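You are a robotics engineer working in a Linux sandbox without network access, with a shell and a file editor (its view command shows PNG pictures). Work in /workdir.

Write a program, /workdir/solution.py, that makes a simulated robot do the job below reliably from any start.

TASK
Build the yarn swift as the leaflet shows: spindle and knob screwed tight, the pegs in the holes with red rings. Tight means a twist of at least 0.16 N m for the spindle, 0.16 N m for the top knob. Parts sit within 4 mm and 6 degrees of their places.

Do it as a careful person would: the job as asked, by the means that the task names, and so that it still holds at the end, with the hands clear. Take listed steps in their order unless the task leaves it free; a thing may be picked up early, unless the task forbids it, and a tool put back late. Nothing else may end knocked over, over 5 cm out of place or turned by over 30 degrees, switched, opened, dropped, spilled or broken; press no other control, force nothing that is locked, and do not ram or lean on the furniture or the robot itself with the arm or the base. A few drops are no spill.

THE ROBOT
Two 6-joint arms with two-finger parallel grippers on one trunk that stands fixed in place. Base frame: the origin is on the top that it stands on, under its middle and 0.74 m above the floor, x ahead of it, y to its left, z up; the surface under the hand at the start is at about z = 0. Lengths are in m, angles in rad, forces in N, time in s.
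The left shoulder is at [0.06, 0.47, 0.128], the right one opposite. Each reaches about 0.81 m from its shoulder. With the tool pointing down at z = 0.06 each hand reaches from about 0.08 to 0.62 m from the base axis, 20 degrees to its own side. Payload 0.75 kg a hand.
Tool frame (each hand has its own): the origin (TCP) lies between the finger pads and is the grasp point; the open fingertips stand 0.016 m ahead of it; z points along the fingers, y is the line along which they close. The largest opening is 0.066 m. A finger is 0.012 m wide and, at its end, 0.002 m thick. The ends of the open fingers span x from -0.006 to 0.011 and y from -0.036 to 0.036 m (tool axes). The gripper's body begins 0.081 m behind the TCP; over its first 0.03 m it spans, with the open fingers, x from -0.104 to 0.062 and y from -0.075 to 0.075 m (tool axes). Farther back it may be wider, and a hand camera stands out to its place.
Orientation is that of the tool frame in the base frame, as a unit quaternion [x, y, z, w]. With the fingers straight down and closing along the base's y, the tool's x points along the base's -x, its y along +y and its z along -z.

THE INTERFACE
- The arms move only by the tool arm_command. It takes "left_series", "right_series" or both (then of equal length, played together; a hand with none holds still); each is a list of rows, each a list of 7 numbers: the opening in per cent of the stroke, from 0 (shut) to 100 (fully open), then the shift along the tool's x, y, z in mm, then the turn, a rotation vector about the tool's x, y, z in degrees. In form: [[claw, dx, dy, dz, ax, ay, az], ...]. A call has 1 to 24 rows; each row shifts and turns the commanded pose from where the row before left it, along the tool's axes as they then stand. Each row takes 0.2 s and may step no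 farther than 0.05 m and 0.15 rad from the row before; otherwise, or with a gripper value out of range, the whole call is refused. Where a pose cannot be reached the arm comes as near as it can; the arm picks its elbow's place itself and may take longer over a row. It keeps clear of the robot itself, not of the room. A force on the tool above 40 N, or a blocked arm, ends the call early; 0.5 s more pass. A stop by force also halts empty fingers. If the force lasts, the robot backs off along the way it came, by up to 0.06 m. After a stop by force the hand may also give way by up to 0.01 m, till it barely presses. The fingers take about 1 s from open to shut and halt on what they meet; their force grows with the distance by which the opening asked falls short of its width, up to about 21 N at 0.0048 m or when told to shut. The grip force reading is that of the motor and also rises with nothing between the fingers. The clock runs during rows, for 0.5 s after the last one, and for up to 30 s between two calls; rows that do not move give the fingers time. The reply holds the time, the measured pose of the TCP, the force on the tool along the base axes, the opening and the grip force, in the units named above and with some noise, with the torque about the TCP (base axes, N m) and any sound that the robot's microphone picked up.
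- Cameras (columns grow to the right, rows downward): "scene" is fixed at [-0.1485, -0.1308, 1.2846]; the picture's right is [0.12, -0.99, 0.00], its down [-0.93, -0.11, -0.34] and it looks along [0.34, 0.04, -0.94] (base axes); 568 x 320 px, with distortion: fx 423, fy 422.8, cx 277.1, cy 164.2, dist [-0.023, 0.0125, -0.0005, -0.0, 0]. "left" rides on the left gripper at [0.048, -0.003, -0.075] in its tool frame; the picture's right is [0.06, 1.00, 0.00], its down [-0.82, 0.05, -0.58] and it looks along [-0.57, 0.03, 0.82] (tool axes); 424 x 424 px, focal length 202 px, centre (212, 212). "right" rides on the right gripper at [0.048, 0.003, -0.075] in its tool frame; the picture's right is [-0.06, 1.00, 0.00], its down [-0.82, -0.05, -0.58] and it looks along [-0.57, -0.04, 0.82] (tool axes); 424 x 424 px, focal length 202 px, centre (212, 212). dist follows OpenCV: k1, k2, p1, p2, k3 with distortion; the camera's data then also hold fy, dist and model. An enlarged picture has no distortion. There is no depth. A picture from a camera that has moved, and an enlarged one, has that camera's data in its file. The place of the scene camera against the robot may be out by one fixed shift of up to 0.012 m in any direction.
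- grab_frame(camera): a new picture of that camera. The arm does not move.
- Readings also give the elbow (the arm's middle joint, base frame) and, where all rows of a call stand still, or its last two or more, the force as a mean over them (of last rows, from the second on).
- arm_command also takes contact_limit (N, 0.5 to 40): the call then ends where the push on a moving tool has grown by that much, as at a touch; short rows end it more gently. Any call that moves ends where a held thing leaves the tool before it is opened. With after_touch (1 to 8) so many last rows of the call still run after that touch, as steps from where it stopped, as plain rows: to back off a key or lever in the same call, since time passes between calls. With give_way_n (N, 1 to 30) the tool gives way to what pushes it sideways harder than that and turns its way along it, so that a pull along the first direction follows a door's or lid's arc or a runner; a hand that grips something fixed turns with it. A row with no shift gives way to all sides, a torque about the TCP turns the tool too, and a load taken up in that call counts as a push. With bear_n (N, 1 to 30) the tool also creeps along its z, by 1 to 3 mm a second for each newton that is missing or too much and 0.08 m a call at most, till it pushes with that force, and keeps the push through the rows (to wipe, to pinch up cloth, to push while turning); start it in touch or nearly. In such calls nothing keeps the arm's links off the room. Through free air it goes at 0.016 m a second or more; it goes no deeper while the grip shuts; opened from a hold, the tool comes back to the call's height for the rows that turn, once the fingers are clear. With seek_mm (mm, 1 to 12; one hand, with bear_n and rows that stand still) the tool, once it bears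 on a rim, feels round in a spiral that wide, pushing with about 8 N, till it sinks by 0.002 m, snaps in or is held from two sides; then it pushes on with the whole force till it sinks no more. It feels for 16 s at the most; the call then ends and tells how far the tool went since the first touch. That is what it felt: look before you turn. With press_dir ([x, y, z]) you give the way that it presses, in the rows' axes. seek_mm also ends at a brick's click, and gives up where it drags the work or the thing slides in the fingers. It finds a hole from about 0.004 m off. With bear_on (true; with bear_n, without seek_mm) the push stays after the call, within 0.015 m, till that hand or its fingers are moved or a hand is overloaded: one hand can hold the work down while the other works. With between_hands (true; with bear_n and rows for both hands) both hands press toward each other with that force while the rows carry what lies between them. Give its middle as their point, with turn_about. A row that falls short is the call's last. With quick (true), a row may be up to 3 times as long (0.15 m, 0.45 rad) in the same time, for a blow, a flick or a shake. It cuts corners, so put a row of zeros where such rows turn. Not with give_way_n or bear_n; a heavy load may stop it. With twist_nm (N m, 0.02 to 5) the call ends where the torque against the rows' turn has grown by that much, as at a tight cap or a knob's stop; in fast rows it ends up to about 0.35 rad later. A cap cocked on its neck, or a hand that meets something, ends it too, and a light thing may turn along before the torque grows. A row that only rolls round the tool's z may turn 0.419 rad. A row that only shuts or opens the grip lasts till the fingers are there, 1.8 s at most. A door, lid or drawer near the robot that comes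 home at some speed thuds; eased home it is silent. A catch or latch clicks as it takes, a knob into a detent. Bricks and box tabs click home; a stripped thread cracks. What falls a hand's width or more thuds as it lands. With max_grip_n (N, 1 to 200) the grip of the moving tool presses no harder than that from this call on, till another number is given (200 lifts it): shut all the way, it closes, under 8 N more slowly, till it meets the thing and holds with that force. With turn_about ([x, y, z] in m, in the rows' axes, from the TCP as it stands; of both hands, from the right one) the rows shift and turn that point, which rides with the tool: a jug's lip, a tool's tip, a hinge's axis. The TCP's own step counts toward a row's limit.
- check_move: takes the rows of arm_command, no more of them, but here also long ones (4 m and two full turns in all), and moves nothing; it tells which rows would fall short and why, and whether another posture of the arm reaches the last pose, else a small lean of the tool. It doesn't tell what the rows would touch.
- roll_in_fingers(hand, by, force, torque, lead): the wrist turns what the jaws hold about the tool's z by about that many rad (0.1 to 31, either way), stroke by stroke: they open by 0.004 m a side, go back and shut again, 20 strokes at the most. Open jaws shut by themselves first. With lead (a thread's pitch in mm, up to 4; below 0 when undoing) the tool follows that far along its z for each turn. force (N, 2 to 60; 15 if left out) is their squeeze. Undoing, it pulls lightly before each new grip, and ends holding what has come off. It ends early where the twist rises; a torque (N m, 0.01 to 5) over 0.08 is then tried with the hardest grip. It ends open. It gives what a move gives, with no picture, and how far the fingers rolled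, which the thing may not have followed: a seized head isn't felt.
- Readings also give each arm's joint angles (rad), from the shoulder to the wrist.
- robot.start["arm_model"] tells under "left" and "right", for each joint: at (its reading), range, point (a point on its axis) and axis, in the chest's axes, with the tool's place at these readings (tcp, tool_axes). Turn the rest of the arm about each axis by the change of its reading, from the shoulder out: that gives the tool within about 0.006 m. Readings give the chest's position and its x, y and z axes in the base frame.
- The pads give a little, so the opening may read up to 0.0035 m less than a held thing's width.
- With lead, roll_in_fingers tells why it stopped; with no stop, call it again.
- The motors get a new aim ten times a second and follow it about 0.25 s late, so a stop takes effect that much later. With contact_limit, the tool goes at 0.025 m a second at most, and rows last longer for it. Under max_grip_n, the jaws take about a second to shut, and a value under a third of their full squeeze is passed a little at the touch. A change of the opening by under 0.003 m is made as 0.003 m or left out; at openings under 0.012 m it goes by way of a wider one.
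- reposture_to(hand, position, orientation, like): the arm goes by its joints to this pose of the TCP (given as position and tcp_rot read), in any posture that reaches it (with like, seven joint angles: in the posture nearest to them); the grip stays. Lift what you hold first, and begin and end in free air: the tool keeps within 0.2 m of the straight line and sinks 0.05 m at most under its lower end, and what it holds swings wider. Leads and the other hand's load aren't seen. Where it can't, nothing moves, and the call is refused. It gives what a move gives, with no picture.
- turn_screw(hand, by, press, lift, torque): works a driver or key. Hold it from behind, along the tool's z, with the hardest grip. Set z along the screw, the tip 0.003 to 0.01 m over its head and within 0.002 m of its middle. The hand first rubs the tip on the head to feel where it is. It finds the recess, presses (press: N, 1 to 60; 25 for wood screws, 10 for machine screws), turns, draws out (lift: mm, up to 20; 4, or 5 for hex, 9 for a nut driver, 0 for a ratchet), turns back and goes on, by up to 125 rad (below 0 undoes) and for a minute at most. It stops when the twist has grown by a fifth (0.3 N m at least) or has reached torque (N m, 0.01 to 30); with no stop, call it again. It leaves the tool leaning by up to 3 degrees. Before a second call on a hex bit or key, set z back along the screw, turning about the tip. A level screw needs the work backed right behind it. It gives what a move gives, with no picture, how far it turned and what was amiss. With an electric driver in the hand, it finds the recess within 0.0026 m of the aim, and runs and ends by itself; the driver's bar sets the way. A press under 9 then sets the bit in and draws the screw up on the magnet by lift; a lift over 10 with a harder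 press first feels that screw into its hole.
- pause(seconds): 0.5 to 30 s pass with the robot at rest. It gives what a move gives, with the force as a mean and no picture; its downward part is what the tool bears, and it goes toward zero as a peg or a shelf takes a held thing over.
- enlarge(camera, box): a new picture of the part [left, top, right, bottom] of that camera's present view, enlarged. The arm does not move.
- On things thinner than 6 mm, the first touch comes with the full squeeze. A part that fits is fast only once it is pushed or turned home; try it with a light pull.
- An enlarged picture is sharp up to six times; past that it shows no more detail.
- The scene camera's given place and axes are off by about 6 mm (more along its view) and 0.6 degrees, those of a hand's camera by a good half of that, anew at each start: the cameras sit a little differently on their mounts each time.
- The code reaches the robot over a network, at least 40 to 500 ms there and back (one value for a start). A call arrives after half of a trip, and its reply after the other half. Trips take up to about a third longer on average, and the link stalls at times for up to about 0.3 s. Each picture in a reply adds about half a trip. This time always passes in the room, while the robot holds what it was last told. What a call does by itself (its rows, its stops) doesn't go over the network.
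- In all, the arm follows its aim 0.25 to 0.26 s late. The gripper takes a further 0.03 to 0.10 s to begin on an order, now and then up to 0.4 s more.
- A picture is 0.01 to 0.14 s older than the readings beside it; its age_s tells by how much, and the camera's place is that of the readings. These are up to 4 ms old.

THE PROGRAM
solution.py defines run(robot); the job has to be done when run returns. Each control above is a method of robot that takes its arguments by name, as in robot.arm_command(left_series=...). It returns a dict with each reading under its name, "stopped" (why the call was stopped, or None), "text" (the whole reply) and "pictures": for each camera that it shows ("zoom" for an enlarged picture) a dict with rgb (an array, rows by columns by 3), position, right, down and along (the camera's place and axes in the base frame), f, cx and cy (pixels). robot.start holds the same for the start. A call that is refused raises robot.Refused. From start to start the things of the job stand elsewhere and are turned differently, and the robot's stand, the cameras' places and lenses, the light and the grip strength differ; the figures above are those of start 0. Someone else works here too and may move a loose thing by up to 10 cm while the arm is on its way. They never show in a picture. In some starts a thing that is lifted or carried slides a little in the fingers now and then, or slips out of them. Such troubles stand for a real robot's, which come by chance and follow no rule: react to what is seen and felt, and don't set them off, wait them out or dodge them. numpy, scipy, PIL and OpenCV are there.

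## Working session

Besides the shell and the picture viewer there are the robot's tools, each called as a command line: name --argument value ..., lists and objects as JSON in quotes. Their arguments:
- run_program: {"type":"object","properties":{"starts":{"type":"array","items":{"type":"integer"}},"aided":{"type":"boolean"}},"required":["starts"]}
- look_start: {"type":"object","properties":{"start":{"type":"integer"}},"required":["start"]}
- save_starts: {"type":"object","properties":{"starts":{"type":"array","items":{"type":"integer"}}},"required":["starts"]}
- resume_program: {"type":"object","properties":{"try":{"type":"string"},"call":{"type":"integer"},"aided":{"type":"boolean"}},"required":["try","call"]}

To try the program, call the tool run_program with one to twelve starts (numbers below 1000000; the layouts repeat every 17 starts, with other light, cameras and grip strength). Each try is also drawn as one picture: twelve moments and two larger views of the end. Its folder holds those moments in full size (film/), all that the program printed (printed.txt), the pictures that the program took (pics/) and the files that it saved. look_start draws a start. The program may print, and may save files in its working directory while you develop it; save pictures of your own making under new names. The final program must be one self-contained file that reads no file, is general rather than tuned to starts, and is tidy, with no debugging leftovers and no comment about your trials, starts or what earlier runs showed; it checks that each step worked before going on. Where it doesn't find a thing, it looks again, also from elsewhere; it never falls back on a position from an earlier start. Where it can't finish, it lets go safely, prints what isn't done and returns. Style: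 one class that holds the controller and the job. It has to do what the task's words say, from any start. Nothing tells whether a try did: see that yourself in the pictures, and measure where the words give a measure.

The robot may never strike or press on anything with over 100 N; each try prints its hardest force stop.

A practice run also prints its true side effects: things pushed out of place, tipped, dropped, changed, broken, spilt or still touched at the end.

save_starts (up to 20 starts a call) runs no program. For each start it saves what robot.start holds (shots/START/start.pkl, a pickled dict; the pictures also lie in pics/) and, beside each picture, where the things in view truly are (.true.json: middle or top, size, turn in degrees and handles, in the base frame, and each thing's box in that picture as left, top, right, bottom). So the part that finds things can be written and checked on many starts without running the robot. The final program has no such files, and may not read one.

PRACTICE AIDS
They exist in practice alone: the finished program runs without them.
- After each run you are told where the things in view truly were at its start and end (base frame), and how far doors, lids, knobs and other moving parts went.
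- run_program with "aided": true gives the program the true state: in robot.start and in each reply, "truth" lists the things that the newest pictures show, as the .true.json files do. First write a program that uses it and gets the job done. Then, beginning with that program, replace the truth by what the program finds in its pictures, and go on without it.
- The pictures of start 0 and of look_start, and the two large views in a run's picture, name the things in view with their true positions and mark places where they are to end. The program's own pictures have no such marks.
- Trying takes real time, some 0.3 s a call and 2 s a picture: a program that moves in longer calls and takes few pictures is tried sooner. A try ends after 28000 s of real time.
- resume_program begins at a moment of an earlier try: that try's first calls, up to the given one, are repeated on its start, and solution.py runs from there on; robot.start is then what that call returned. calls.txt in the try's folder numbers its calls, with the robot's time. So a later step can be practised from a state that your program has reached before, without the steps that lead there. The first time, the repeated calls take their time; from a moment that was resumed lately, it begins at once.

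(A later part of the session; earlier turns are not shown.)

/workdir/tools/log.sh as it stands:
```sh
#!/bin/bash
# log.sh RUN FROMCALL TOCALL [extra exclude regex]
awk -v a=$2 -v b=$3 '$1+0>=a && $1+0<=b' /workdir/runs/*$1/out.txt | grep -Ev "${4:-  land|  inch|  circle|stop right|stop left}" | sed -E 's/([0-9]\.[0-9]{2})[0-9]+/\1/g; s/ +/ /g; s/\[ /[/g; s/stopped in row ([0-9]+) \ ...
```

```bash
cd /workdir && sed -n 84,181p src/b_shapes.py; cat src/f_plan.py
```

```text
    parts = [(thing.shape, invert(things[0].pose) @ thing.pose) for thing in things]

    def edges(eye):
        found = [(pose, *shape.edges(carry(invert(pose), eye))) for shape, pose in parts]
        return (np.vstack([carry(pose, points) for pose, points, _ in found]),
                np.vstack([tangents @ pose[:3, :3].T for pose, _, tangents in found]))

    return Record(edges=edges, middle=things[0].shape.middle,
                  inside=lambda points: np.any([shape.inside(carry(invert(pose), points)) for shape, pose in parts], 0))


ARMS = ("pale arm", "dark arm")
FOOT_TOP = 34 * MM
PEG_HOLES = [side * at * MM for side in (-1, 1) for at in (120, 150, 180)]
ARM_HOLES = [(0, 5.3)] + [(at / MM, 4.7) for at in PEG_HOLES]
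SHAPES = {
    "foot": turned("pale", [(75, 0), (75, 27), (67, 34)], [(75, 0, 34)], marks=[(8, 34), (4, 34)], smooth=(0, 1, 2)),
    "spindle": turned("brown", [(3, 0), (4, 1.5), (4, 10.3), (14.5, 10.3), (14.5, 31.5), (5, 31.5), (5, 59), (4, 59),
                                (4, 67.5), (3, 69)], [(4, 0, 10), (15, 10, 32), (5, 32, 69)]),
    "washer": turned("white", [(16, 0.8), (16, 6.8), (15, 8)], [(16, 0, 8)], 5.5, [(5.5, 7), (6, 8)]),
    "pale arm": plank("pale", 400, 30, 18, ARM_HOLES, (9, 18)),
    "dark arm": plank("brown", 400, 30, 18, ARM_HOLES, (0, 9)),
    "knob": turned("red", [(14.45, 1), (14.7, 16.9), (11.7, 22.5)], [(15, 0, 24)], marks=[(4.2, 1), (14.7, 11.8)],
                   smooth=(1,)),
    "peg": turned("pale", [(4.75, 0), (4.75, 16), (8, 16), (8, 88), (10.4, 93.7), (10.4, 100), (6, 106)],
                  [(5, 0, 16), (8, 16, 88), (10.5, 88, 106)]),
    "rack": plank("pale", 150, 60, 24),
}


def resting(name, height, tilt=0.0):
    """The part's pose with its middle at this height (mm) over the origin, tipped by tilt (degrees) about x."""
    return shift(0, 0, height * MM) @ turn("x", tilt * DEG) @ shift(*-SHAPES[name].middle)


def leaning(name, tilt, slope=0.0):
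    """The part's pose with its lowest point on the table, tipped by tilt about x and by slope about y (degrees)."""
    pose = turn("y", slope * DEG) @ resting(name, 0, tilt)
    return shift(0, 0, -carry(pose, SHAPES[name].skin)[:, 2].min()) @ pose


ARM_RESTS = [(21, 0), (9, 0), (27, 90), (27, -90), (15, 90), (15, -90), (18, 30), (18, -30), (21, 180), (9, 180)]
RESTS = {name: [resting(name, *rest) for rest in rests] for name, rests in {
    "foot": [(17, 0)], "rack": [(12, 0)], "pale arm": ARM_RESTS, "dark arm": ARM_RESTS,
    "peg": [(61, 0), (9, 88)], "spindle": [(14.5, 90), (12, 104), (18, 76), (34.5, 0)],
    "knob": [(11.25, 0), (11.25, 180), (14.5, 90), (14.5, 120)], "washer": [(4, 0), (16, 90)]}.items()}
# How a part may lie after a fall: on top of a rack or the foot, or leaning on something.
ARM_LEANS = [(tilt, side * slope) for tilt in (0, 90) for slope in (3, 6, 10, 15, 22) for side in (-1, 1)]
ODD_RESTS = {name: [shift(0, 0, floor) @ leaning(name, tilt) for floor in (24 * MM, FOOT_TOP) for tilt in tilts]
             + [leaning(name, *lean) for lean in leans] for name, (tilts, leans) in {
    "pale arm": ((0, 90), ARM_LEANS), "dark arm": ((0, 90), ARM_LEANS),
    "peg": ((88,), [(tilt,) for tilt in (20, 45, 60, 75, 105, 120, 135)]),
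    "spindle": ((0, 76, 90, 104), [(tilt,) for tilt in (35, 55, 125, 145)]),
    "knob": ((0, 90, 180), [(45,), (145,)]), "washer": ((0,), [(25,), (50,), (70,)])}.items()}


def grips(width, place, pitches, ahead=0.0, rolls=(0,), final=True, cost=0.0):
    """Tool poses in a part's axes that hold its point place (mm) this far ahead of the TCP, at several pitches."""
    return [Record(width=width * MM, final=final, cost=cost + 0.006 * abs(pitch) * final,
                   tool=shift(*np.array(place) * MM) @ turn("x", roll * DEG) @ turn("y", (180 - pitch) * DEG)
                   @ shift(-FINGERTIP[0] * (pitch != 0), 0, -(ahead + 4 * abs(np.sin(2 * pitch * DEG))) * MM))
            for pitch in pitches for roll in rolls]


ARM_GRIPS = (grips(30, (32, 0, 9), (0, -12, 12, -25, 25, -38), 10)
             + grips(18, (45, 0, 9), (0, -20, 20, -35), 9, (90, -90), False)
             + grips(30, (45, 0, 9), (0, -20, 20, -35), 10, (180,), False))
GRIPS = {
    "spindle": grips(29, (0, 0, 21), (0,), 13) + grips(29, (0, 0, 17), (90, -90, 108, -108, 125, -125), 5, final=False)
    + grips(10, (0, 0, 49), (90, -90, 65, -65), 8, final=False, cost=1.0),
    "washer": grips(32, (0, 0, 4.5), (0, -12, 12, -24, 24, -36, 36, -48, 48), 13),
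    "pale arm": ARM_GRIPS,
    "dark arm": ARM_GRIPS,
    "knob": grips(29, (0, 0, 12), (0,), 8) + grips(29, (0, 0, 12), (-15, 15, -30, 30, -45, 45, 90, -90), 6, final=False)
    + grips(29, (0, 0, 9), (180, 155, -155), 10, final=False),
    "peg": grips(21, (0, 0, 97), (0, -12, 15, 30, 42), 4) + grips(16, (0, 0, 58), (55, -70, -90), 9, cost=0.4)
    + grips(16, (0, 0, 58), (90,), 9, final=False),
}
# Where the fingertips may press on a large thing to drag it, from its middle.
PRESS_SPOTS = {"foot": np.vstack([ring_points([0, 0, 0], radius, 16)[0] for radius in (0.04, 0.06)]),
               "peg": np.outer([0, -0.025, 0.025], UP),
               **dict.fromkeys(ARMS, np.outer([-0.19, -0.15, -0.1, -0.06, -0.025, 0.025, 0.06, 0.1, 0.15, 0.19], (1, 0, 0)))}


def seat(height, depth, nose=0.0, yaw=0.0):
    """Where a part sits on the foot (a peg: on its hole), how deep it goes on, and how high its leading end is; in mm."""
    return Record(place=shift(0, 0, height * MM) @ turn("z", yaw), depth=depth * MM, nose=nose * MM * UP)


SEATS = {"spindle": seat(24, 10), "washer": seat(56, 37), "pale arm": seat(64, 29), "dark arm": seat(64, 20, 9, np.pi / 2),
         "knob": seat(83, 10), "peg": seat(2, 16)}
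STROKE = 5.2  # how far the wrist rolls in one stroke
PITCH = 1.25 * MM
TIGHT = 0.22  # N m beyond the torque that is read while a screw runs free
RUNNING_PRESS = 4  # N
GIVE = np.array([0.3, 0.3, 0.7]) * MM  # how far the command is moved for each N that is read too much
SCREWS = ("spindle", "knob")
ROCKING = (0, -2 * DEG, 2 * DEG)  # how an arm may tilt on the spindle

    # ---- planning

    def posture_cost(self, hand, tool):
        """How awkward the tool pose is for the arm; infinite out of its range."""
        q = self.within_range(hand, tool, 0.01)
        if q is None:
            return np.inf
        low, high = joint_range(hand) + self.offset[hand]
        cramped = 0.4 * np.exp(-np.minimum(q - low, high - q) / 0.08).sum() + np.exp((low[2] - q[2]) / 0.15)
        shunned = sum(np.exp(-((q - goal)**2).sum() / 0.2) for side, goal in self.mishaps if side == hand)
        return cramped + shunned + 0.1 * abs(q[3]) + 0.03 * abs(q[5])

    def best_grasp(self, hand, thing, pose, grip, rise, screwing=False, leeway=LEEWAYS[0]):
        """The best way for this hand to have this grip on the thing at pose and to lift it by rise, or None."""
        opening, margin, leans = leeway
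        pads, gap, options = grip.tool @ shift(0, 0, 8 * MM), grip.width + opening, []
        hold = invert(thing.in_tool) if self.held[hand] is thing and grip is thing.grip and not screwing else grip.tool
        for angle, lean in itertools.product(range(0, 360, 15 if thing.shape.round else 180), leans):
            spin = turn("z", angle * DEG) @ pads @ turn("x", lean * DEG) @ invert(pads)
            tool = pose @ spin @ hold
            cost = grip.cost + 0.5 * (1 + tool[2, 2]) + max(self.posture_cost(hand, shift(*up * UP) @ tool) for up in (0, rise))
            if screwing and cost < np.inf:
                cost += abs(joints_for(hand, tool)[5] + STROKE / 2)
            options.append((cost, spin, tool))
        floor = min(carry(pose, thing.shape.skin)[:, 2].min(), 5 * MM) - 6 * MM
        best, room = None, None
        for cost, spin, tool in sorted(options, key=lambda option: option[0]):
            if cost >= (best.cost if best else np.inf):
                break
            room = room or self.room_test(hand, gap, thing, floor)
            stations = [tool, shift(0, 0, rise) @ tool, tool @ shift(0, 0, -STANDOFF), tool @ shift(0, 0, -STANDOFF / 2)]
            if screwing:
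                stations += [tool @ turn("z", roll - joints_for(hand, tool)[5]) for roll in np.linspace(-1, 1, 7) * STROKE / 2]
            least = np.inf
            for station in stations:
                q = self.within_range(hand, station, 0.01) if least >= margin else None
                least = -1 if q is None else min(least, room(q))
            if least >= margin:
                tips = tool_balls(tool, gap)[:, :3]
                cost += 4 * MM / max(least, MM + least / 2) + 0.3 * (~self.is_bare(tips[tips[:, 2] < 13 * MM])).sum()
                if not best or cost < best.cost:
                    best = Record(cost=cost, hand=hand, grip=grip, spin=spin, gap=gap)
        return best

    def headroom(self, thing):
        """How far, up to 0.1 m, the thing can be lifted straight up."""
        skin, blocks = carry(thing.pose, thing.shape.skin), self.obstacles([thing])
        least = min(distances(blocks, skin).min() - 2 * MM, 10 * MM)
        return next((rise for rise in np.arange(10, 100, 5) * MM if distances(blocks, skin + (rise + 5 * MM) * UP).min() < least), 0.1)

    def grip_choices(self, thing):
        """Each hand with each of the thing's grips, and with the one that it has on it."""
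        choices = list(itertools.product(SIDES, GRIPS[thing.name]))
        own = self.holder(thing) and all(grip is not thing.grip for _, grip in choices)
        return choices + [(self.holder(thing), thing.grip)] * bool(own)

    def grasps(self, thing, pose, leeway=LEEWAYS[0]):
        found = [self.best_grasp(hand, thing, pose, grip, 35 * MM, False, leeway) for hand, grip in self.grip_choices(thing)]
        return sorted(filter(None, found), key=lambda grasp: grasp.cost)

    def picks(self, thing):
        """The grasps that the thing can be taken with, or the one that it is held with."""
        if self.holder(thing):
            return [Record(cost=0.0, hand=self.holder(thing), grip=thing.grip)]
        return next(filter(None, (self.grasps(thing, thing.pose, leeway) for leeway in LEEWAYS)), [])

    def puts(self, thing, pose):
        """The grasps with which the thing can be built in at pose."""
        found = [self.best_grasp(hand, thing, pose, grip, SEATS[thing.name].depth + HOVER, thing.name in SCREWS)
                 for hand, grip in self.grip_choices(thing) if grip.final]
        return sorted(filter(None, found), key=lambda grasp: grasp.cost)

    def meeting(self, thing, pick, put):
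        """Where one hand can pass the thing to the other: the giver's joint angles and the taker's spin, or None."""
        def sweep(tool, width):
            return np.vstack([tool_balls(tool, width)] + [tool_balls(tool @ shift(0, 0, -back), width + OPENING)
                                                          for back in (0, 0.015, 0.03, 0.05)])

        giving = sweep(pick.grip.tool, pick.grip.width)
        spins = [turn("z", spin * DEG) for spin in range(0, 360, 45 if thing.shape.round else 180)]
        spins = [(spin, ball_distance(giving, sweep(spin @ put.grip.tool, put.grip.width))) for spin in spins]
        spins = [(spin, room) for spin, room in spins if room > 2 * MM]
        random, options = np.random.default_rng(0), []
        for _ in range(1500 if spins else 0):
            *point, yaw, pitch, roll = random.uniform((0.22, -0.15, 0.17, -np.pi, 0, -np.pi), (0.4, 0.15, 0.27, np.pi, 1.6, np.pi))
            giver = pointing(point, yaw, pitch) @ turn("z", roll)
            cost = self.posture_cost(pick.hand, giver) + self.posture_cost(pick.hand, giver @ shift(0, 0, -STANDOFF))
            for spin, room in spins if cost < np.inf else ():
                taker = giver @ invert(pick.grip.tool) @ spin @ put.grip.tool
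                more = self.posture_cost(put.hand, taker) + self.posture_cost(put.hand, taker @ shift(0, 0, -STANDOFF))
                options.append((cost + more + 4 * MM / room + giver[2, 2] + taker[2, 2] + 3 * point[2], giver, taker, spin))
        blocks = self.obstacles([thing])
        for cost, giver, taker, spin in sorted(options, key=lambda option: option[0])[:40]:
            arms = [(hand, joints_for(hand, tool @ shift(0, 0, -back)))
                    for hand, tool in ((pick.hand, giver), (put.hand, taker)) for back in (0, STANDOFF)]
            first, second = (arm_balls(*arms[index], FULL_GAP)[0][-14:] for index in (0, 2))
            skin = carry(giver @ invert(pick.grip.tool), thing.shape.skin)
            if cost < np.inf and min(self.room_test(hand, FULL_GAP, thing)(q) for hand, q in arms) > 0.025 \
                    and min(ball_distance(first, second), distances(blocks, skin).min(), skin[:, 2].min() - 0.03) > 0.025:
                return Record(q=arms[0][1], spin=spin)
        return None

    def best_way(self, thing, picks, puts):
        """The best pair of a pick and a put, by one hand or with a handover, or None."""
        pairs = [(pick.cost + put.cost + 1.5 * (pick.hand != put.hand), pick, put) for pick in picks for put in puts
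                 if pick.hand != put.hand and thing.name != "washer" or pick.hand == put.hand and pick.grip is put.grip]
        for index, (cost, pick, put) in enumerate(sorted(pairs, key=lambda pair: pair[0])):
            meeting = self.meeting(thing, pick, put) if pick.hand != put.hand and index < 30 else None
            if meeting or pick.hand == put.hand:
                return Record(cost=cost, pick=pick, put=put, meeting=meeting)
        return None

    def free_spots(self, thing, keep_off):
        """Poses in which the thing could lie on the bare table, the nearest first."""
        shape = thing.shape
        rest = resting(thing.name, *{"spindle": (14.5, 90), "peg": (9, 88)}.get(thing.name, (shape.middle[2] / MM,)))
        skin = carry(rest, shape.skin)
        round_it = np.vstack([skin + [x, y, 0] for x in (-0.02, 0, 0.02) for y in (-0.02, 0, 0.02)])
        blocks, spots = self.obstacles([thing]) + list(keep_off), []
        yaws = range(0, 1 if thing.name in ("washer", "knob") else 180, 15)
        for x, y, yaw in itertools.product(np.arange(0.14, 0.5, 0.02), np.arange(-0.56, 0.44, 0.02), yaws):
            place = shift(x, y, 0) @ turn("z", yaw * DEG)
            if self.is_bare(place[:3, 3]) and self.is_bare(carry(place, round_it)).all():
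                room = distances(blocks, carry(place, skin)).min()
                if room > 0.025:
                    far = np.linalg.norm(place[:2, 3] - thing.pose[:2, 3]) + np.linalg.norm(place[:2, 3] - self.foot.pose[:2, 3])
                    spots.append((far + 0.008 / room, place @ rest))
        spots = sorted(spots, key=lambda spot: spot[0])
        while spots:
            yield spots[0][1]
            spots = [spot for spot in spots if np.linalg.norm(spot[1][:2] - spots[0][1][:2]) > 0.05]

    def cross_yaw(self):
        """The way to lay the pale arm so that both arms lie clear and every part can be brought to its place."""
        arms = [self.parts["pale arm"], self.parts["dark arm"]]
        blocks, options = self.obstacles([self.foot, *self.parts.values()]), []
        for yaw in np.arange(0, 180, 4) * DEG:
            seats = [shift(*self.foot.pose[:3, 3]) @ turn("z", yaw) @ SEATS[arm.name].place for arm in arms]
            skin = np.vstack([carry(seat, arms[0].shape.skin) for seat in seats])
            room = min(distances(blocks, skin + height * UP).min() for height in (0, 0.03, 0.06))
            if room > 6 * MM:
                options.append((0.03 / min(room, 0.06), yaw, seats))
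        best = (np.inf, None)
        for cost, yaw, seats in sorted(options, key=lambda option: option[0])[:30]:
            with self.supposing(arms):
                for thing, seat in zip(arms, seats):
                    if cost < best[0]:
                        cost += self.effort(thing, seat)
                        thing.pose = seat
                if cost < best[0] and self.known(self.parts["knob"]):
                    cost += 0.5 * min([pick.cost for pick in self.picks(self.parts["knob"])] + [40])
                for seat, side in itertools.product(seats, (-1, 1)):
                    hole = seat @ shift(side * 0.15, 0, 0) @ SEATS["peg"].place
                    if cost < best[0]:
                        cost += 0.5 * min([put.cost for put in self.puts(self.pegs[0], hole)] + [40])
            best = min(best, (cost, yaw), key=lambda item: item[0])
        self.note("cross", best)
        if best[1] is None:
            raise Trouble("the arms have no room on the foot")
        return best[1]

    @contextlib.contextmanager
    def supposing(self, things, way=(0, 0, 0)):
        """Within this, the things are shifted by way and their poses may be changed on trial."""
        poses = [thing.pose for thing in things]
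        for thing in things:
            thing.pose = shift(*way) @ thing.pose
        try:
            yield
        finally:
            for thing, pose in zip(things, poses):
                thing.pose = pose

    def effort(self, thing, pose):
        """Roughly how hard it is to bring the thing to pose."""
        picks, puts = self.picks(thing) if self.known(thing) else [], self.puts(thing, pose)
        costs = [pick.cost + put.cost + 2.5 * (pick.hand != put.hand or pick.grip is not put.grip)
                 for pick in picks for put in puts]
        return min(costs + [put.cost + 20 for put in puts] + [100]) + 4 * (bool(picks) and self.headroom(thing) < 0.1)

    def can_screw(self, margin):
        """Whether the screws can be turned with the foot where it is, and anywhere within margin of that."""
        places = [shift(x, y, 0) @ self.foot.pose for x, y in margin * np.array([(-1, 0), (1, 0), (0, -1), (0, 1)])]
        return all(any(all(self.best_grasp(hand, self.parts[name], foot @ SEATS[name].place, GRIPS[name][0], 10 * MM + HOVER, True)
                           for foot in places) for hand in SIDES) for name in SCREWS if not self.parts[name].tight)

    def best_press(self, group, way):
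        """The best hand, and its pose with the shut fingertips on the first thing of the group, to drag that by way."""
        thing, ahead, options = group[0], unit(way), []
        for offset in PRESS_SPOTS.get(thing.name, np.zeros((1, 3))) @ thing.pose[:3, :3].T:
            line = carry(thing.pose, thing.shape.middle) + offset + np.outer(np.arange(60, -20, -1) * MM, UP)
            spot = line[(distances(thing.shape.blocks(thing.pose), line) < 0).argmax()]
            astray = np.linalg.norm(offset[:2] - ahead[:2] * max(offset @ ahead, 0))
            for hand, yaw, pitch in itertools.product(SIDES, range(0, 360, 30), (0, 20, 35, 50)):
                if astray < 0.02 + 0.04 * thing.shape.round:
                    tool = pointing(spot, yaw * DEG, pitch * DEG) @ shift(*-FINGERTIP)
                    cost = self.posture_cost(hand, tool) + self.posture_cost(hand, shift(*way) @ tool)
                    options.append((cost + 30 * astray + 0.02 * pitch, hand, tool))

        def clear(hand, tool, share):
            with self.supposing(group, share * way):
                qs = [self.within_range(hand, shift(*share * way + high * UP) @ tool) for high in (0, STANDOFF)]
                return all(q is not None and self.room_test(hand, 0, thing, -0.01)(q) > 4 * MM for q in qs)

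        return next(((hand, tool) for cost, hand, tool in sorted(options, key=lambda option: option[0])
                     if cost < np.inf and all(clear(hand, tool, share) for share in (0, 1, 0.5))), None)

    def best_drag(self, group, suits):
        """How to drag the group of things to the nearest place that suits: the hand, its pose and the way, or None."""
        blocks, own = self.obstacles(group), group[0].shape.blocks(group[0].pose)
        skin = np.vstack([carry(thing.pose, thing.shape.skin) for thing in group])
        least = min(distances(blocks, skin).min() - 3 * MM, 3 * MM)
        for length, angle in itertools.product((0.025, 0.04, 0.06, 0.09, 0.13, 0.2, 0.3), np.arange(0, 360, 15) * DEG):
            way = length * np.array([np.cos(angle + yaw_of(group[0].pose)), np.sin(angle + yaw_of(group[0].pose)), 0])
            swept = np.vstack([skin + share * way for share in np.linspace(0.2, 1, 5)])
            unseen = ~self.is_bare(swept) & (swept[:, 2] < 0.02) & (distances(own, swept) > 0.015)
            if distances(blocks, swept).min() > least and unseen.mean() < 0.03:
                with self.supposing(group, way):
                    suited = suits()
                press = suited and self.best_press(group, way)
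                if press:
                    return *press, way
        return None
```

```bash
cd /workdir && tools/log.sh 036_start110 719 1100 "inch|land|stroke|reached|gap|lower|way" | cut -c1-110 | head -90; ls runs/036_start110 | grep -v "^ck" ; cat runs/036_start110/printed.txt | head
```

```text
719 1388 ===== the last look real 2232 cpu 150
726 1396 swift 0.55 [0.14 -0.06 -0.33 -3.13]
730 1406 check peg 0.04 [-1.43 -0.59 -1.55] 0.8
730 1406 TROUBLE the peg is not in its place
730 1406 ===== setting a peg in the dark arm real 2299 cpu 153
736 1412 swift 0.52 [-0.16 -0.37 -0.08 16.77]
740 1420 check peg 0.07 [0.15 -1.7 1.52] 2.0
740 1420 TROUBLE the peg is not in its place
740 1420 ===== setting a peg in the dark arm real 2348 cpu 156
746 1427 swift 0.52 [0.06 0.12 0.65 12.84]
750 1435 check peg 0.3 [0.15 -4.76 0.74] 1.0
755 1445 detect peg 0.0 False
755 1445 search peg
762 1458 detect peg 0.44 [462.5 -201.5 38.5 -97.3 74. ]
767 1471 detect peg 0.4 [463.8 -199.7 41.3 -8.2 73.5]
767 1471 search peg
777 1498 detect peg 0.44 [433. 26.9 42.1 25.6 38.7]
783 1522 detect peg 0.0 False
783 1522 search peg
787 1534 detect peg 0.51 [193. -120. 30.9 154.5 58.7]
794 1557 detect peg 0.0 False
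794 1557 TROUBLE the peg could not be measured
794 1557 ===== setting a peg in the dark arm real 2636 cpu 191
800 1569 swift 0.22 [-1.48 -0.3 -0.08 -11.32]
800 1569 swift 0.61 [-6.14 -23.2 -0.68 -11.84]
806 1581 swift 0.64 [0.06 -0.19 -0.01 -0.02]
810 1589 check peg 0.61 [0.3 0.2 1.04] 0.2
810 1589 search peg
820 1613 detect peg 0.45 [288.4 -339.5 62.4 0.1 6.3]
824 1622 detect peg 0.11 [296.7 -342. 63.4 9.3 6.9]
824 1622 search peg
832 1637 detect peg 0.48 [503. -223.3 17.6 -69.9 72.8]
837 1657 detect peg 0.16 [499.1 -218.4 36.5 31.1 65.7]
837 1657 search peg
844 1677 detect peg 0.51 [458.9 -79. 36.1 -88.9 89.7]
848 1687 detect peg 0.11 [456.1 -79.8 38.1 103.4 129. ]
848 1687 search peg
854 1704 detect peg 0.42 [528. 120.2 59.3 -0.1 1.6]
860 1729 detect peg 0.0 False
860 1729 TROUBLE the peg could not be measured
860 1729 ===== setting a peg in the dark arm real 2866 cpu 238
868 1751 swift 0.59 [-0.33 0.15 0.25 2.74]
868 1751 search peg
877 1778 detect peg 0.47 [468.7 -46.6 6.9 -73.8 97.7]
883 1799 detect peg 0.11 [470.3 -41.7 6. -171.6 97.9]
883 1799 search peg
891 1814 detect peg 0.57 [331.9 -273. 35.3 -122.4 119.3]
895 1828 detect peg 0.06 [331.8 -267.7 44.8 -115.6 134.2]
895 1828 search peg
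901 1843 detect peg 0.5 [316.6 -19.4 -0.7 -17.3 77.6]
905 1858 detect peg 0.04 [320.5 -21.9 24.6 175.5 97.3]
905 1858 search peg
914 1884 detect peg 0.46 [556.2 -172.7 57.3 -0.1 3.5]
919 1901 detect peg 0.14 [556.4 -171.5 21. -178.9 69.1]
919 1901 TROUBLE the peg could not be measured
919 1901 ===== setting a peg in the dark arm real 3095 cpu 283
925 1915 swift 0.6 [-0.27 0.12 0.2 -1.93]
925 1915 search peg
931 1929 detect peg 0.32 [367.7 24.9 28.4 1. 87.5]
991 2032 detect peg 0.5 [467.3 -48.3 10. 91.1 95. ]
996 2062 detect peg 0.28 [471. -46.4 5.9 92.9 93. ]
996 2062 search peg
1004 2077 detect peg 0.48 [316.8 -263.3 22.3 -121. 107. ]
1008 2092 detect peg 0.07 [317.8 -266. 35.2 35.1 53.8]
1008 2092 search peg
1014 2106 detect peg 0.57 [514.5 -223.8 37.2 -131.4 89.5]
1019 2126 detect peg 0.18 [512.6 -220.2 39.5 -89. 82. ]
1019 2126 search peg
1026 2146 detect peg 0.45 [470.3 -58.5 12.7 104.7 100.2]
1030 2162 detect peg 0.22 [474.4 -51. 15.4 -88. 95.8]
1030 2162 TROUBLE the peg could not be measured
1030 2162 ===== setting a peg in the dark arm real 3464 cpu 351
1036 2175 swift 0.61 [0.41 -0.13 -0.18 8.17]
1036 2175 search peg
1042 2190 detect peg 0.36 [480.8 -49.9 6.7 -89.4 89. ]
calls.txt
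film
film.png
first.pkl
out.txt
p
pics
printed.txt
replies.txt
solution.py
swift_used.py
While putting on the spindle: the spindle slipped out of the left hand
While putting on the spindle: the spindle is no longer where it was
While tightening the knob: the knob has left its place
While tightening the knob: the knob has left its place
While the last look: the peg is not in its place
While setting a peg in the dark arm: the peg is not in its place
While setting a peg in the dark arm: the peg could not be measured
While setting a peg in the dark arm: the peg could not be measured
While setting a peg in the dark arm: the peg could not be measured
While setting a peg in the dark arm: the peg could not be measured
```

```bash
cd /workdir && cp -r src /tmp/src_036 && cat src/c_x.py | sed -n 1,98p && cat src/c_vision.py && cat tools/ed.py && cat dev/truth.py | head -60
```

```text
def sample(image, places):
    """The image's values at pixel places, which may lie between pixels."""
    flat = places.reshape(len(places), -1, 2).astype(np.float32)
    values = cv2.remap(image, flat, None, cv2.INTER_LINEAR, borderMode=cv2.BORDER_REPLICATE)
    return values.reshape(places.shape[:-1] + image.shape[2:])


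def in_view(picture, points, blocks=()):
    """Which points lie in the picture and behind neither the robot nor the blocks."""
    places, depth = project(picture, points)
    shown = (depth > 0.02) & (places.min(1) > 2) & (places.max(1) < len(picture.rgb) - 3)
    eye = picture.camera[:3, 3]
    rays, balls = points[shown] - eye, picture.robot[:, :3] - eye
    along = unit(rays) @ balls.T
    hidden = ((balls**2).sum(1) - along**2 < picture.robot[:, 3]**2) & (along < np.linalg.norm(rays, axis=1)[:, None])
    hidden = (hidden & (along > 0.03)).any(1)
    if len(blocks) and len(rays):
        steps = points[shown, None] - unit(rays)[:, None] * np.linspace(0.006, 0.15, 16)[:, None]
        middle = steps.mean(0)
        near = all_distances(blocks, middle).min(1) < np.linalg.norm(steps - middle, axis=2).max()
        if near.any():
            gaps = distances(list(itertools.compress(blocks, near)), steps.reshape(-1, 3))
            hidden |= (gaps.reshape(len(rays), -1) < 0).any(1)
    shown[shown] = ~hidden
    return shown


def outline(picture, shape, pose, blocks=()):
    """Points of the shape's edges that the picture shows, and their tangents, in the shape's axes."""
    eye = carry(invert(pose), picture.camera[:3, 3])
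    points, tangents = shape.edges(eye)
    steps = points[:, None] + unit(eye - points)[:, None] * np.geomspace(0.5 * MM, 0.15, 26)[:, None]
    shown = ~shape.inside(steps).any(1)
    shown[shown] = in_view(picture, carry(pose, points[shown]), blocks)
    return points[shown], tangents[shown]


def drawn(picture, pose, points, tangents):
    """The pixel places and depths of edge points, and the edges' normals in the picture."""
    places, depth = project(picture, carry(pose, points))
    along = project(picture, carry(pose, points + 1e-4 * tangents))[0] - places
    return places, depth, unit(along)[:, ::-1] * (1, -1)


def nearest_edges(picture, places, normals, reach):
    """How far along its normal each place lies from a clear edge, and how clear and near that is (0 to 1)."""
    stride = max(1.0, np.median(reach) / 4)
    steps = np.arange(-10, 11) * stride
    tangents = normals[:, None, None, ::-1] * (1, -1)
    grid = places[:, None, None] + normals[:, None, None] * steps[:, None, None] \
        + tangents * np.linspace(-2, 2, 5)[:, None] * stride
    profile = sample(picture.tone, grid).mean(2)
    slope = np.linalg.norm(profile[:, 2:] - profile[:, :-2], axis=2)
    before, peak, after = slope[:, :-2], slope[:, 1:-1], slope[:, 2:]
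    offsets = steps[2:-2] + 0.5 * stride * (before - after) / np.minimum(before - 2 * peak + after, -1e-6)
    weights = ((peak >= before) & (peak > after)) * peak**2 / (peak**2 + 0.08**2)
    weights = weights * np.exp(-0.5 * (offsets / reach[:, None])**2)
    best = np.arange(len(places)), weights.argmax(1)
    return offsets[best], weights[best]


def fit(pictures, shape, pose, spread, reach=3 * MM, blocks=(), frame=None):
    """Move the shape till its edges lie on those of the pictures. Returns its pose and how well they do (0 to 1).

    spread tells how far it may shift along and turn about the axes of frame (else upright ones in its middle)."""
    frame = shift(*carry(pose, shape.middle)) if frame is None else frame
    first, values, quality = pose, np.zeros(6), 0.0
    spread = np.asarray(spread, float)
    for index, width in enumerate(np.r_[np.geomspace(reach, 0.3 * MM, 10), 0.3 * MM, 0.3 * MM]):
        if index % 4 == 0:
            outlines = [(picture, *outline(picture, shape, pose, blocks)) for picture in pictures]
        normal, pull, found = np.eye(6), -values, []
        for picture, points, tangents in outlines:
            if len(points) < 5:
                continue
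            places, depth, normals = drawn(picture, pose, points, tangents)
            pixels = np.maximum(width * picture.f / depth, 0.8)
            offsets, weights = nearest_edges(picture, places, normals, pixels)
            across = np.c_[normals, -(normals * (places - picture.centre)).sum(1) / picture.f]
            across = across * (picture.f / depth)[:, None] @ picture.camera[:3, :3].T @ frame[:3, :3]
            slopes = np.c_[across, np.cross(carry(invert(frame) @ pose, points), across)] * spread
            scaled = slopes.T * weights / pixels**2 * min(1, 60 / len(points))
            normal, pull = normal + scaled @ slopes, pull + scaled @ offsets
            found.append(weights)
        if not found:
            return first, 0.0
        values = values + np.linalg.solve(normal, pull)
        pose = frame @ nudge(values * spread) @ invert(frame) @ first
        quality = np.concatenate(found).sum() / (sum(map(len, found)) + 10)
    return pose, quality


def best_fit(pictures, shape, poses, spread, reaches, blocks=(), frame=None):
    """The best of the fits from each of the poses and with each of the reaches (mm); near ties go to the earlier one."""
    fits = [fit(pictures, shape, pose, spread, reach * MM, blocks, frame) for pose in poses for reach in reaches]
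    return next(item for item in fits if item[1] >= max(quality for _, quality in fits) - 0.005)


# ------------------------------------------------------------------ vision

def project(picture, points):
    """Pixel places (column, row) and depths of points."""
    local = carry(invert(picture.camera), points)
    depth = np.maximum(local[..., 2:], 1e-3)
    return local[..., :2] / depth * picture.f + picture.centre, local[..., 2]


def features(picture):
    """Rays, in the camera's axes, and descriptors of the picture's key points outside the robot."""
    bright = cv2.erode(cv2.medianBlur(picture.rgb.max(2), 9), np.ones((9, 9))) > 70
    sift = cv2.SIFT_create(1500, contrastThreshold=0.012)
    keys, marks = sift.detectAndCompute(cv2.cvtColor(picture.rgb, cv2.COLOR_RGB2GRAY), bright.astype(np.uint8))
    if len(keys) < 2:
        return np.zeros((2, 3)), np.zeros((2, 128))
    places = (np.array([key.pt for key in keys]) - 0.25 - picture.centre) / picture.f
    return unit(np.c_[places, np.ones(len(keys))]), np.sqrt(marks / marks.sum(1, keepdims=True))


def meet(cameras, matches):
    """For matched rays: where they meet, their depths, the sine between them and how far they miss, as an angle."""
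    first, second = (cameras[matches[:, k].astype(int)] for k in (0, 1))
    ray_a = np.einsum("nij,nj->ni", first[:, :3, :3], matches[:, 2:5])
    ray_b = np.einsum("nij,nj->ni", second[:, :3, :3], matches[:, 5:8])
    base = second[:, :3, 3] - first[:, :3, 3]
    normal, plane_a, plane_b = np.cross(ray_a, ray_b), np.cross(base, ray_a), np.cross(base, ray_b)
    square = (normal**2).sum(1) + 1e-12
    depths = np.array([(plane_b * normal).sum(1), (plane_a * normal).sum(1)]) / square
    miss = (plane_a * ray_b).sum(1) / np.sqrt((plane_a**2 + plane_b**2).sum(1) + 1e-12)
    return first[:, :3, 3] + ray_a * depths[0, :, None], depths, np.sqrt(square), miss


def match_pictures(pictures):
    """Rows of (picture, picture, ray, ray) for key points that two pictures share."""
    found = [features(picture) for picture in pictures]
    cameras = np.array([picture.camera for picture in pictures])
    rows = [np.zeros((0, 8))]
    for i, j in itertools.combinations(range(len(pictures)), 2):
        gaps = 1 - found[i][1] @ found[j][1].T
        best, runner_up = np.partition(gaps, 1, axis=1)[:, :2].T
        nearest = gaps.argmin(1)
        kept = np.flatnonzero((best < 0.56 * runner_up) & (gaps.argmin(0)[nearest] == np.arange(len(gaps))))
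        matches = np.c_[np.tile((i, j), (len(kept), 1)), found[i][0][kept], found[j][0][nearest[kept]]]
        _, depths, sine, miss = meet(cameras, matches)
        likely = (np.abs(miss) < 0.12) & (depths.min(0) > 0.12) & (depths.max(0) < 1) & (sine > 0.1)
        if likely.sum() >= 10:
            rows.append(matches[likely])
    return np.vstack(rows)
def sub(p,a,b,n=1):
    p='/workdir/src/'+p+'.py' if '/' not in p else '/workdir/'+p; s=open(p).read(); assert s.count(a)>=1,(p,a); assert n==0 or s.count(a)==n,(p,a,s.count(a)); open(p,'w').write(s.replace(a,b))
def between(p,a,b,new):
    p='/workdir/src/'+p+'.py' if '/' not in p else '/workdir/'+p; s=open(p).read(); i=s.index(a); j=s.index(b,i) if b else len(s); open(p,'w').write(s[:i]+new+s[j:])
import json,glob,re,os,numpy as np
from swift import *
def truth(start):
    T={}
    for s in os.listdir('/workdir/shots'):
        if int(s)%17==start%17:
            for f in glob.glob(f'/workdir/shots/{s}/pics/*.true.json'):
                for t in json.load(open(f))['things']: T[(t['name'],tuple(np.round(t['centre'],2)))]=t
    return list(T.values())
NAMES={'swift foot':'foot','thick washer':'washer','pale arm':'pale arm','dark arm':'dark arm','yarn peg':'peg','spindle':'spindle','top knob':'knob','spindle rack':'rack','peg holder':'rack'}
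def gauge(b): return shift(.06,0,0)@turn('z',np.mean([b.offset[h][0] for h in SIDES]))@shift(-.06,0,0)
def true_things(start,G=np.eye(4)):
    out=[];furn=[]
    for t in truth(start):
        P=G@shift(*t['centre'])@turn('z',t['yaw']*DEG)
        if t['name'] in NAMES:
            n=NAMES[t['name']]; s=SHAPES[n]; out.append(Record(name=n,shape=s,pose=P@turn('y' if n=='spindle' else 'x',t['tilt']*DEG)@shift(*-s.middle),raw=t))
        elif t['name']=='leaflet' and t['centre'][1]<0.3: furn.append(block(P,(-.22,.22),(-.1,.1),(-.14,.14)))
    return out,furn or [block(np.eye(4),(.52,1),(-.6,.1),(0,.28))]
def start_no(): return int(re.search(r'start(\d+)$',os.getcwd()).group(1))
def snapshot(b):
    A=[b.foot,*b.racks,*b.parts.values(),*b.pegs]; ix=lambda t:None if t is None else [i for i,u in enumerate(A) if u is t][0]
    d={k:v for k,v in vars(b).items() if k not in('robot','foot','racks','parts','pegs','things','swift','held','note','state','first_survey') and not callable(v)}
    return d,[{k:(ix(v) if k=='rack' else v) for k,v in vars(t).items() if k!='shape'} for t in A],[ix(t) for t in b.things],[ix(t) for t in b.swift],{h:ix(t) for h,t in b.held.items()}
def restore(b,s):
    A=[b.foot,*b.racks,*b.parts.values(),*b.pegs]; vars(b).update(s[0])
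    for t,v in zip(A,s[1]):
        vars(t).update(v); t.rack=None if v['rack'] is None else A[v['rack']]
        if t.grip: t.grip=next((g for g in GRIPS[t.name] if np.abs(g.tool-t.grip.tool).sum()<0.01),t.grip)
    b.things=[A[i] for i in s[2]]; b.swift=[A[i] for i in s[3]]; b.held={h:None if i is None else A[i] for h,i in s[4].items()}
```

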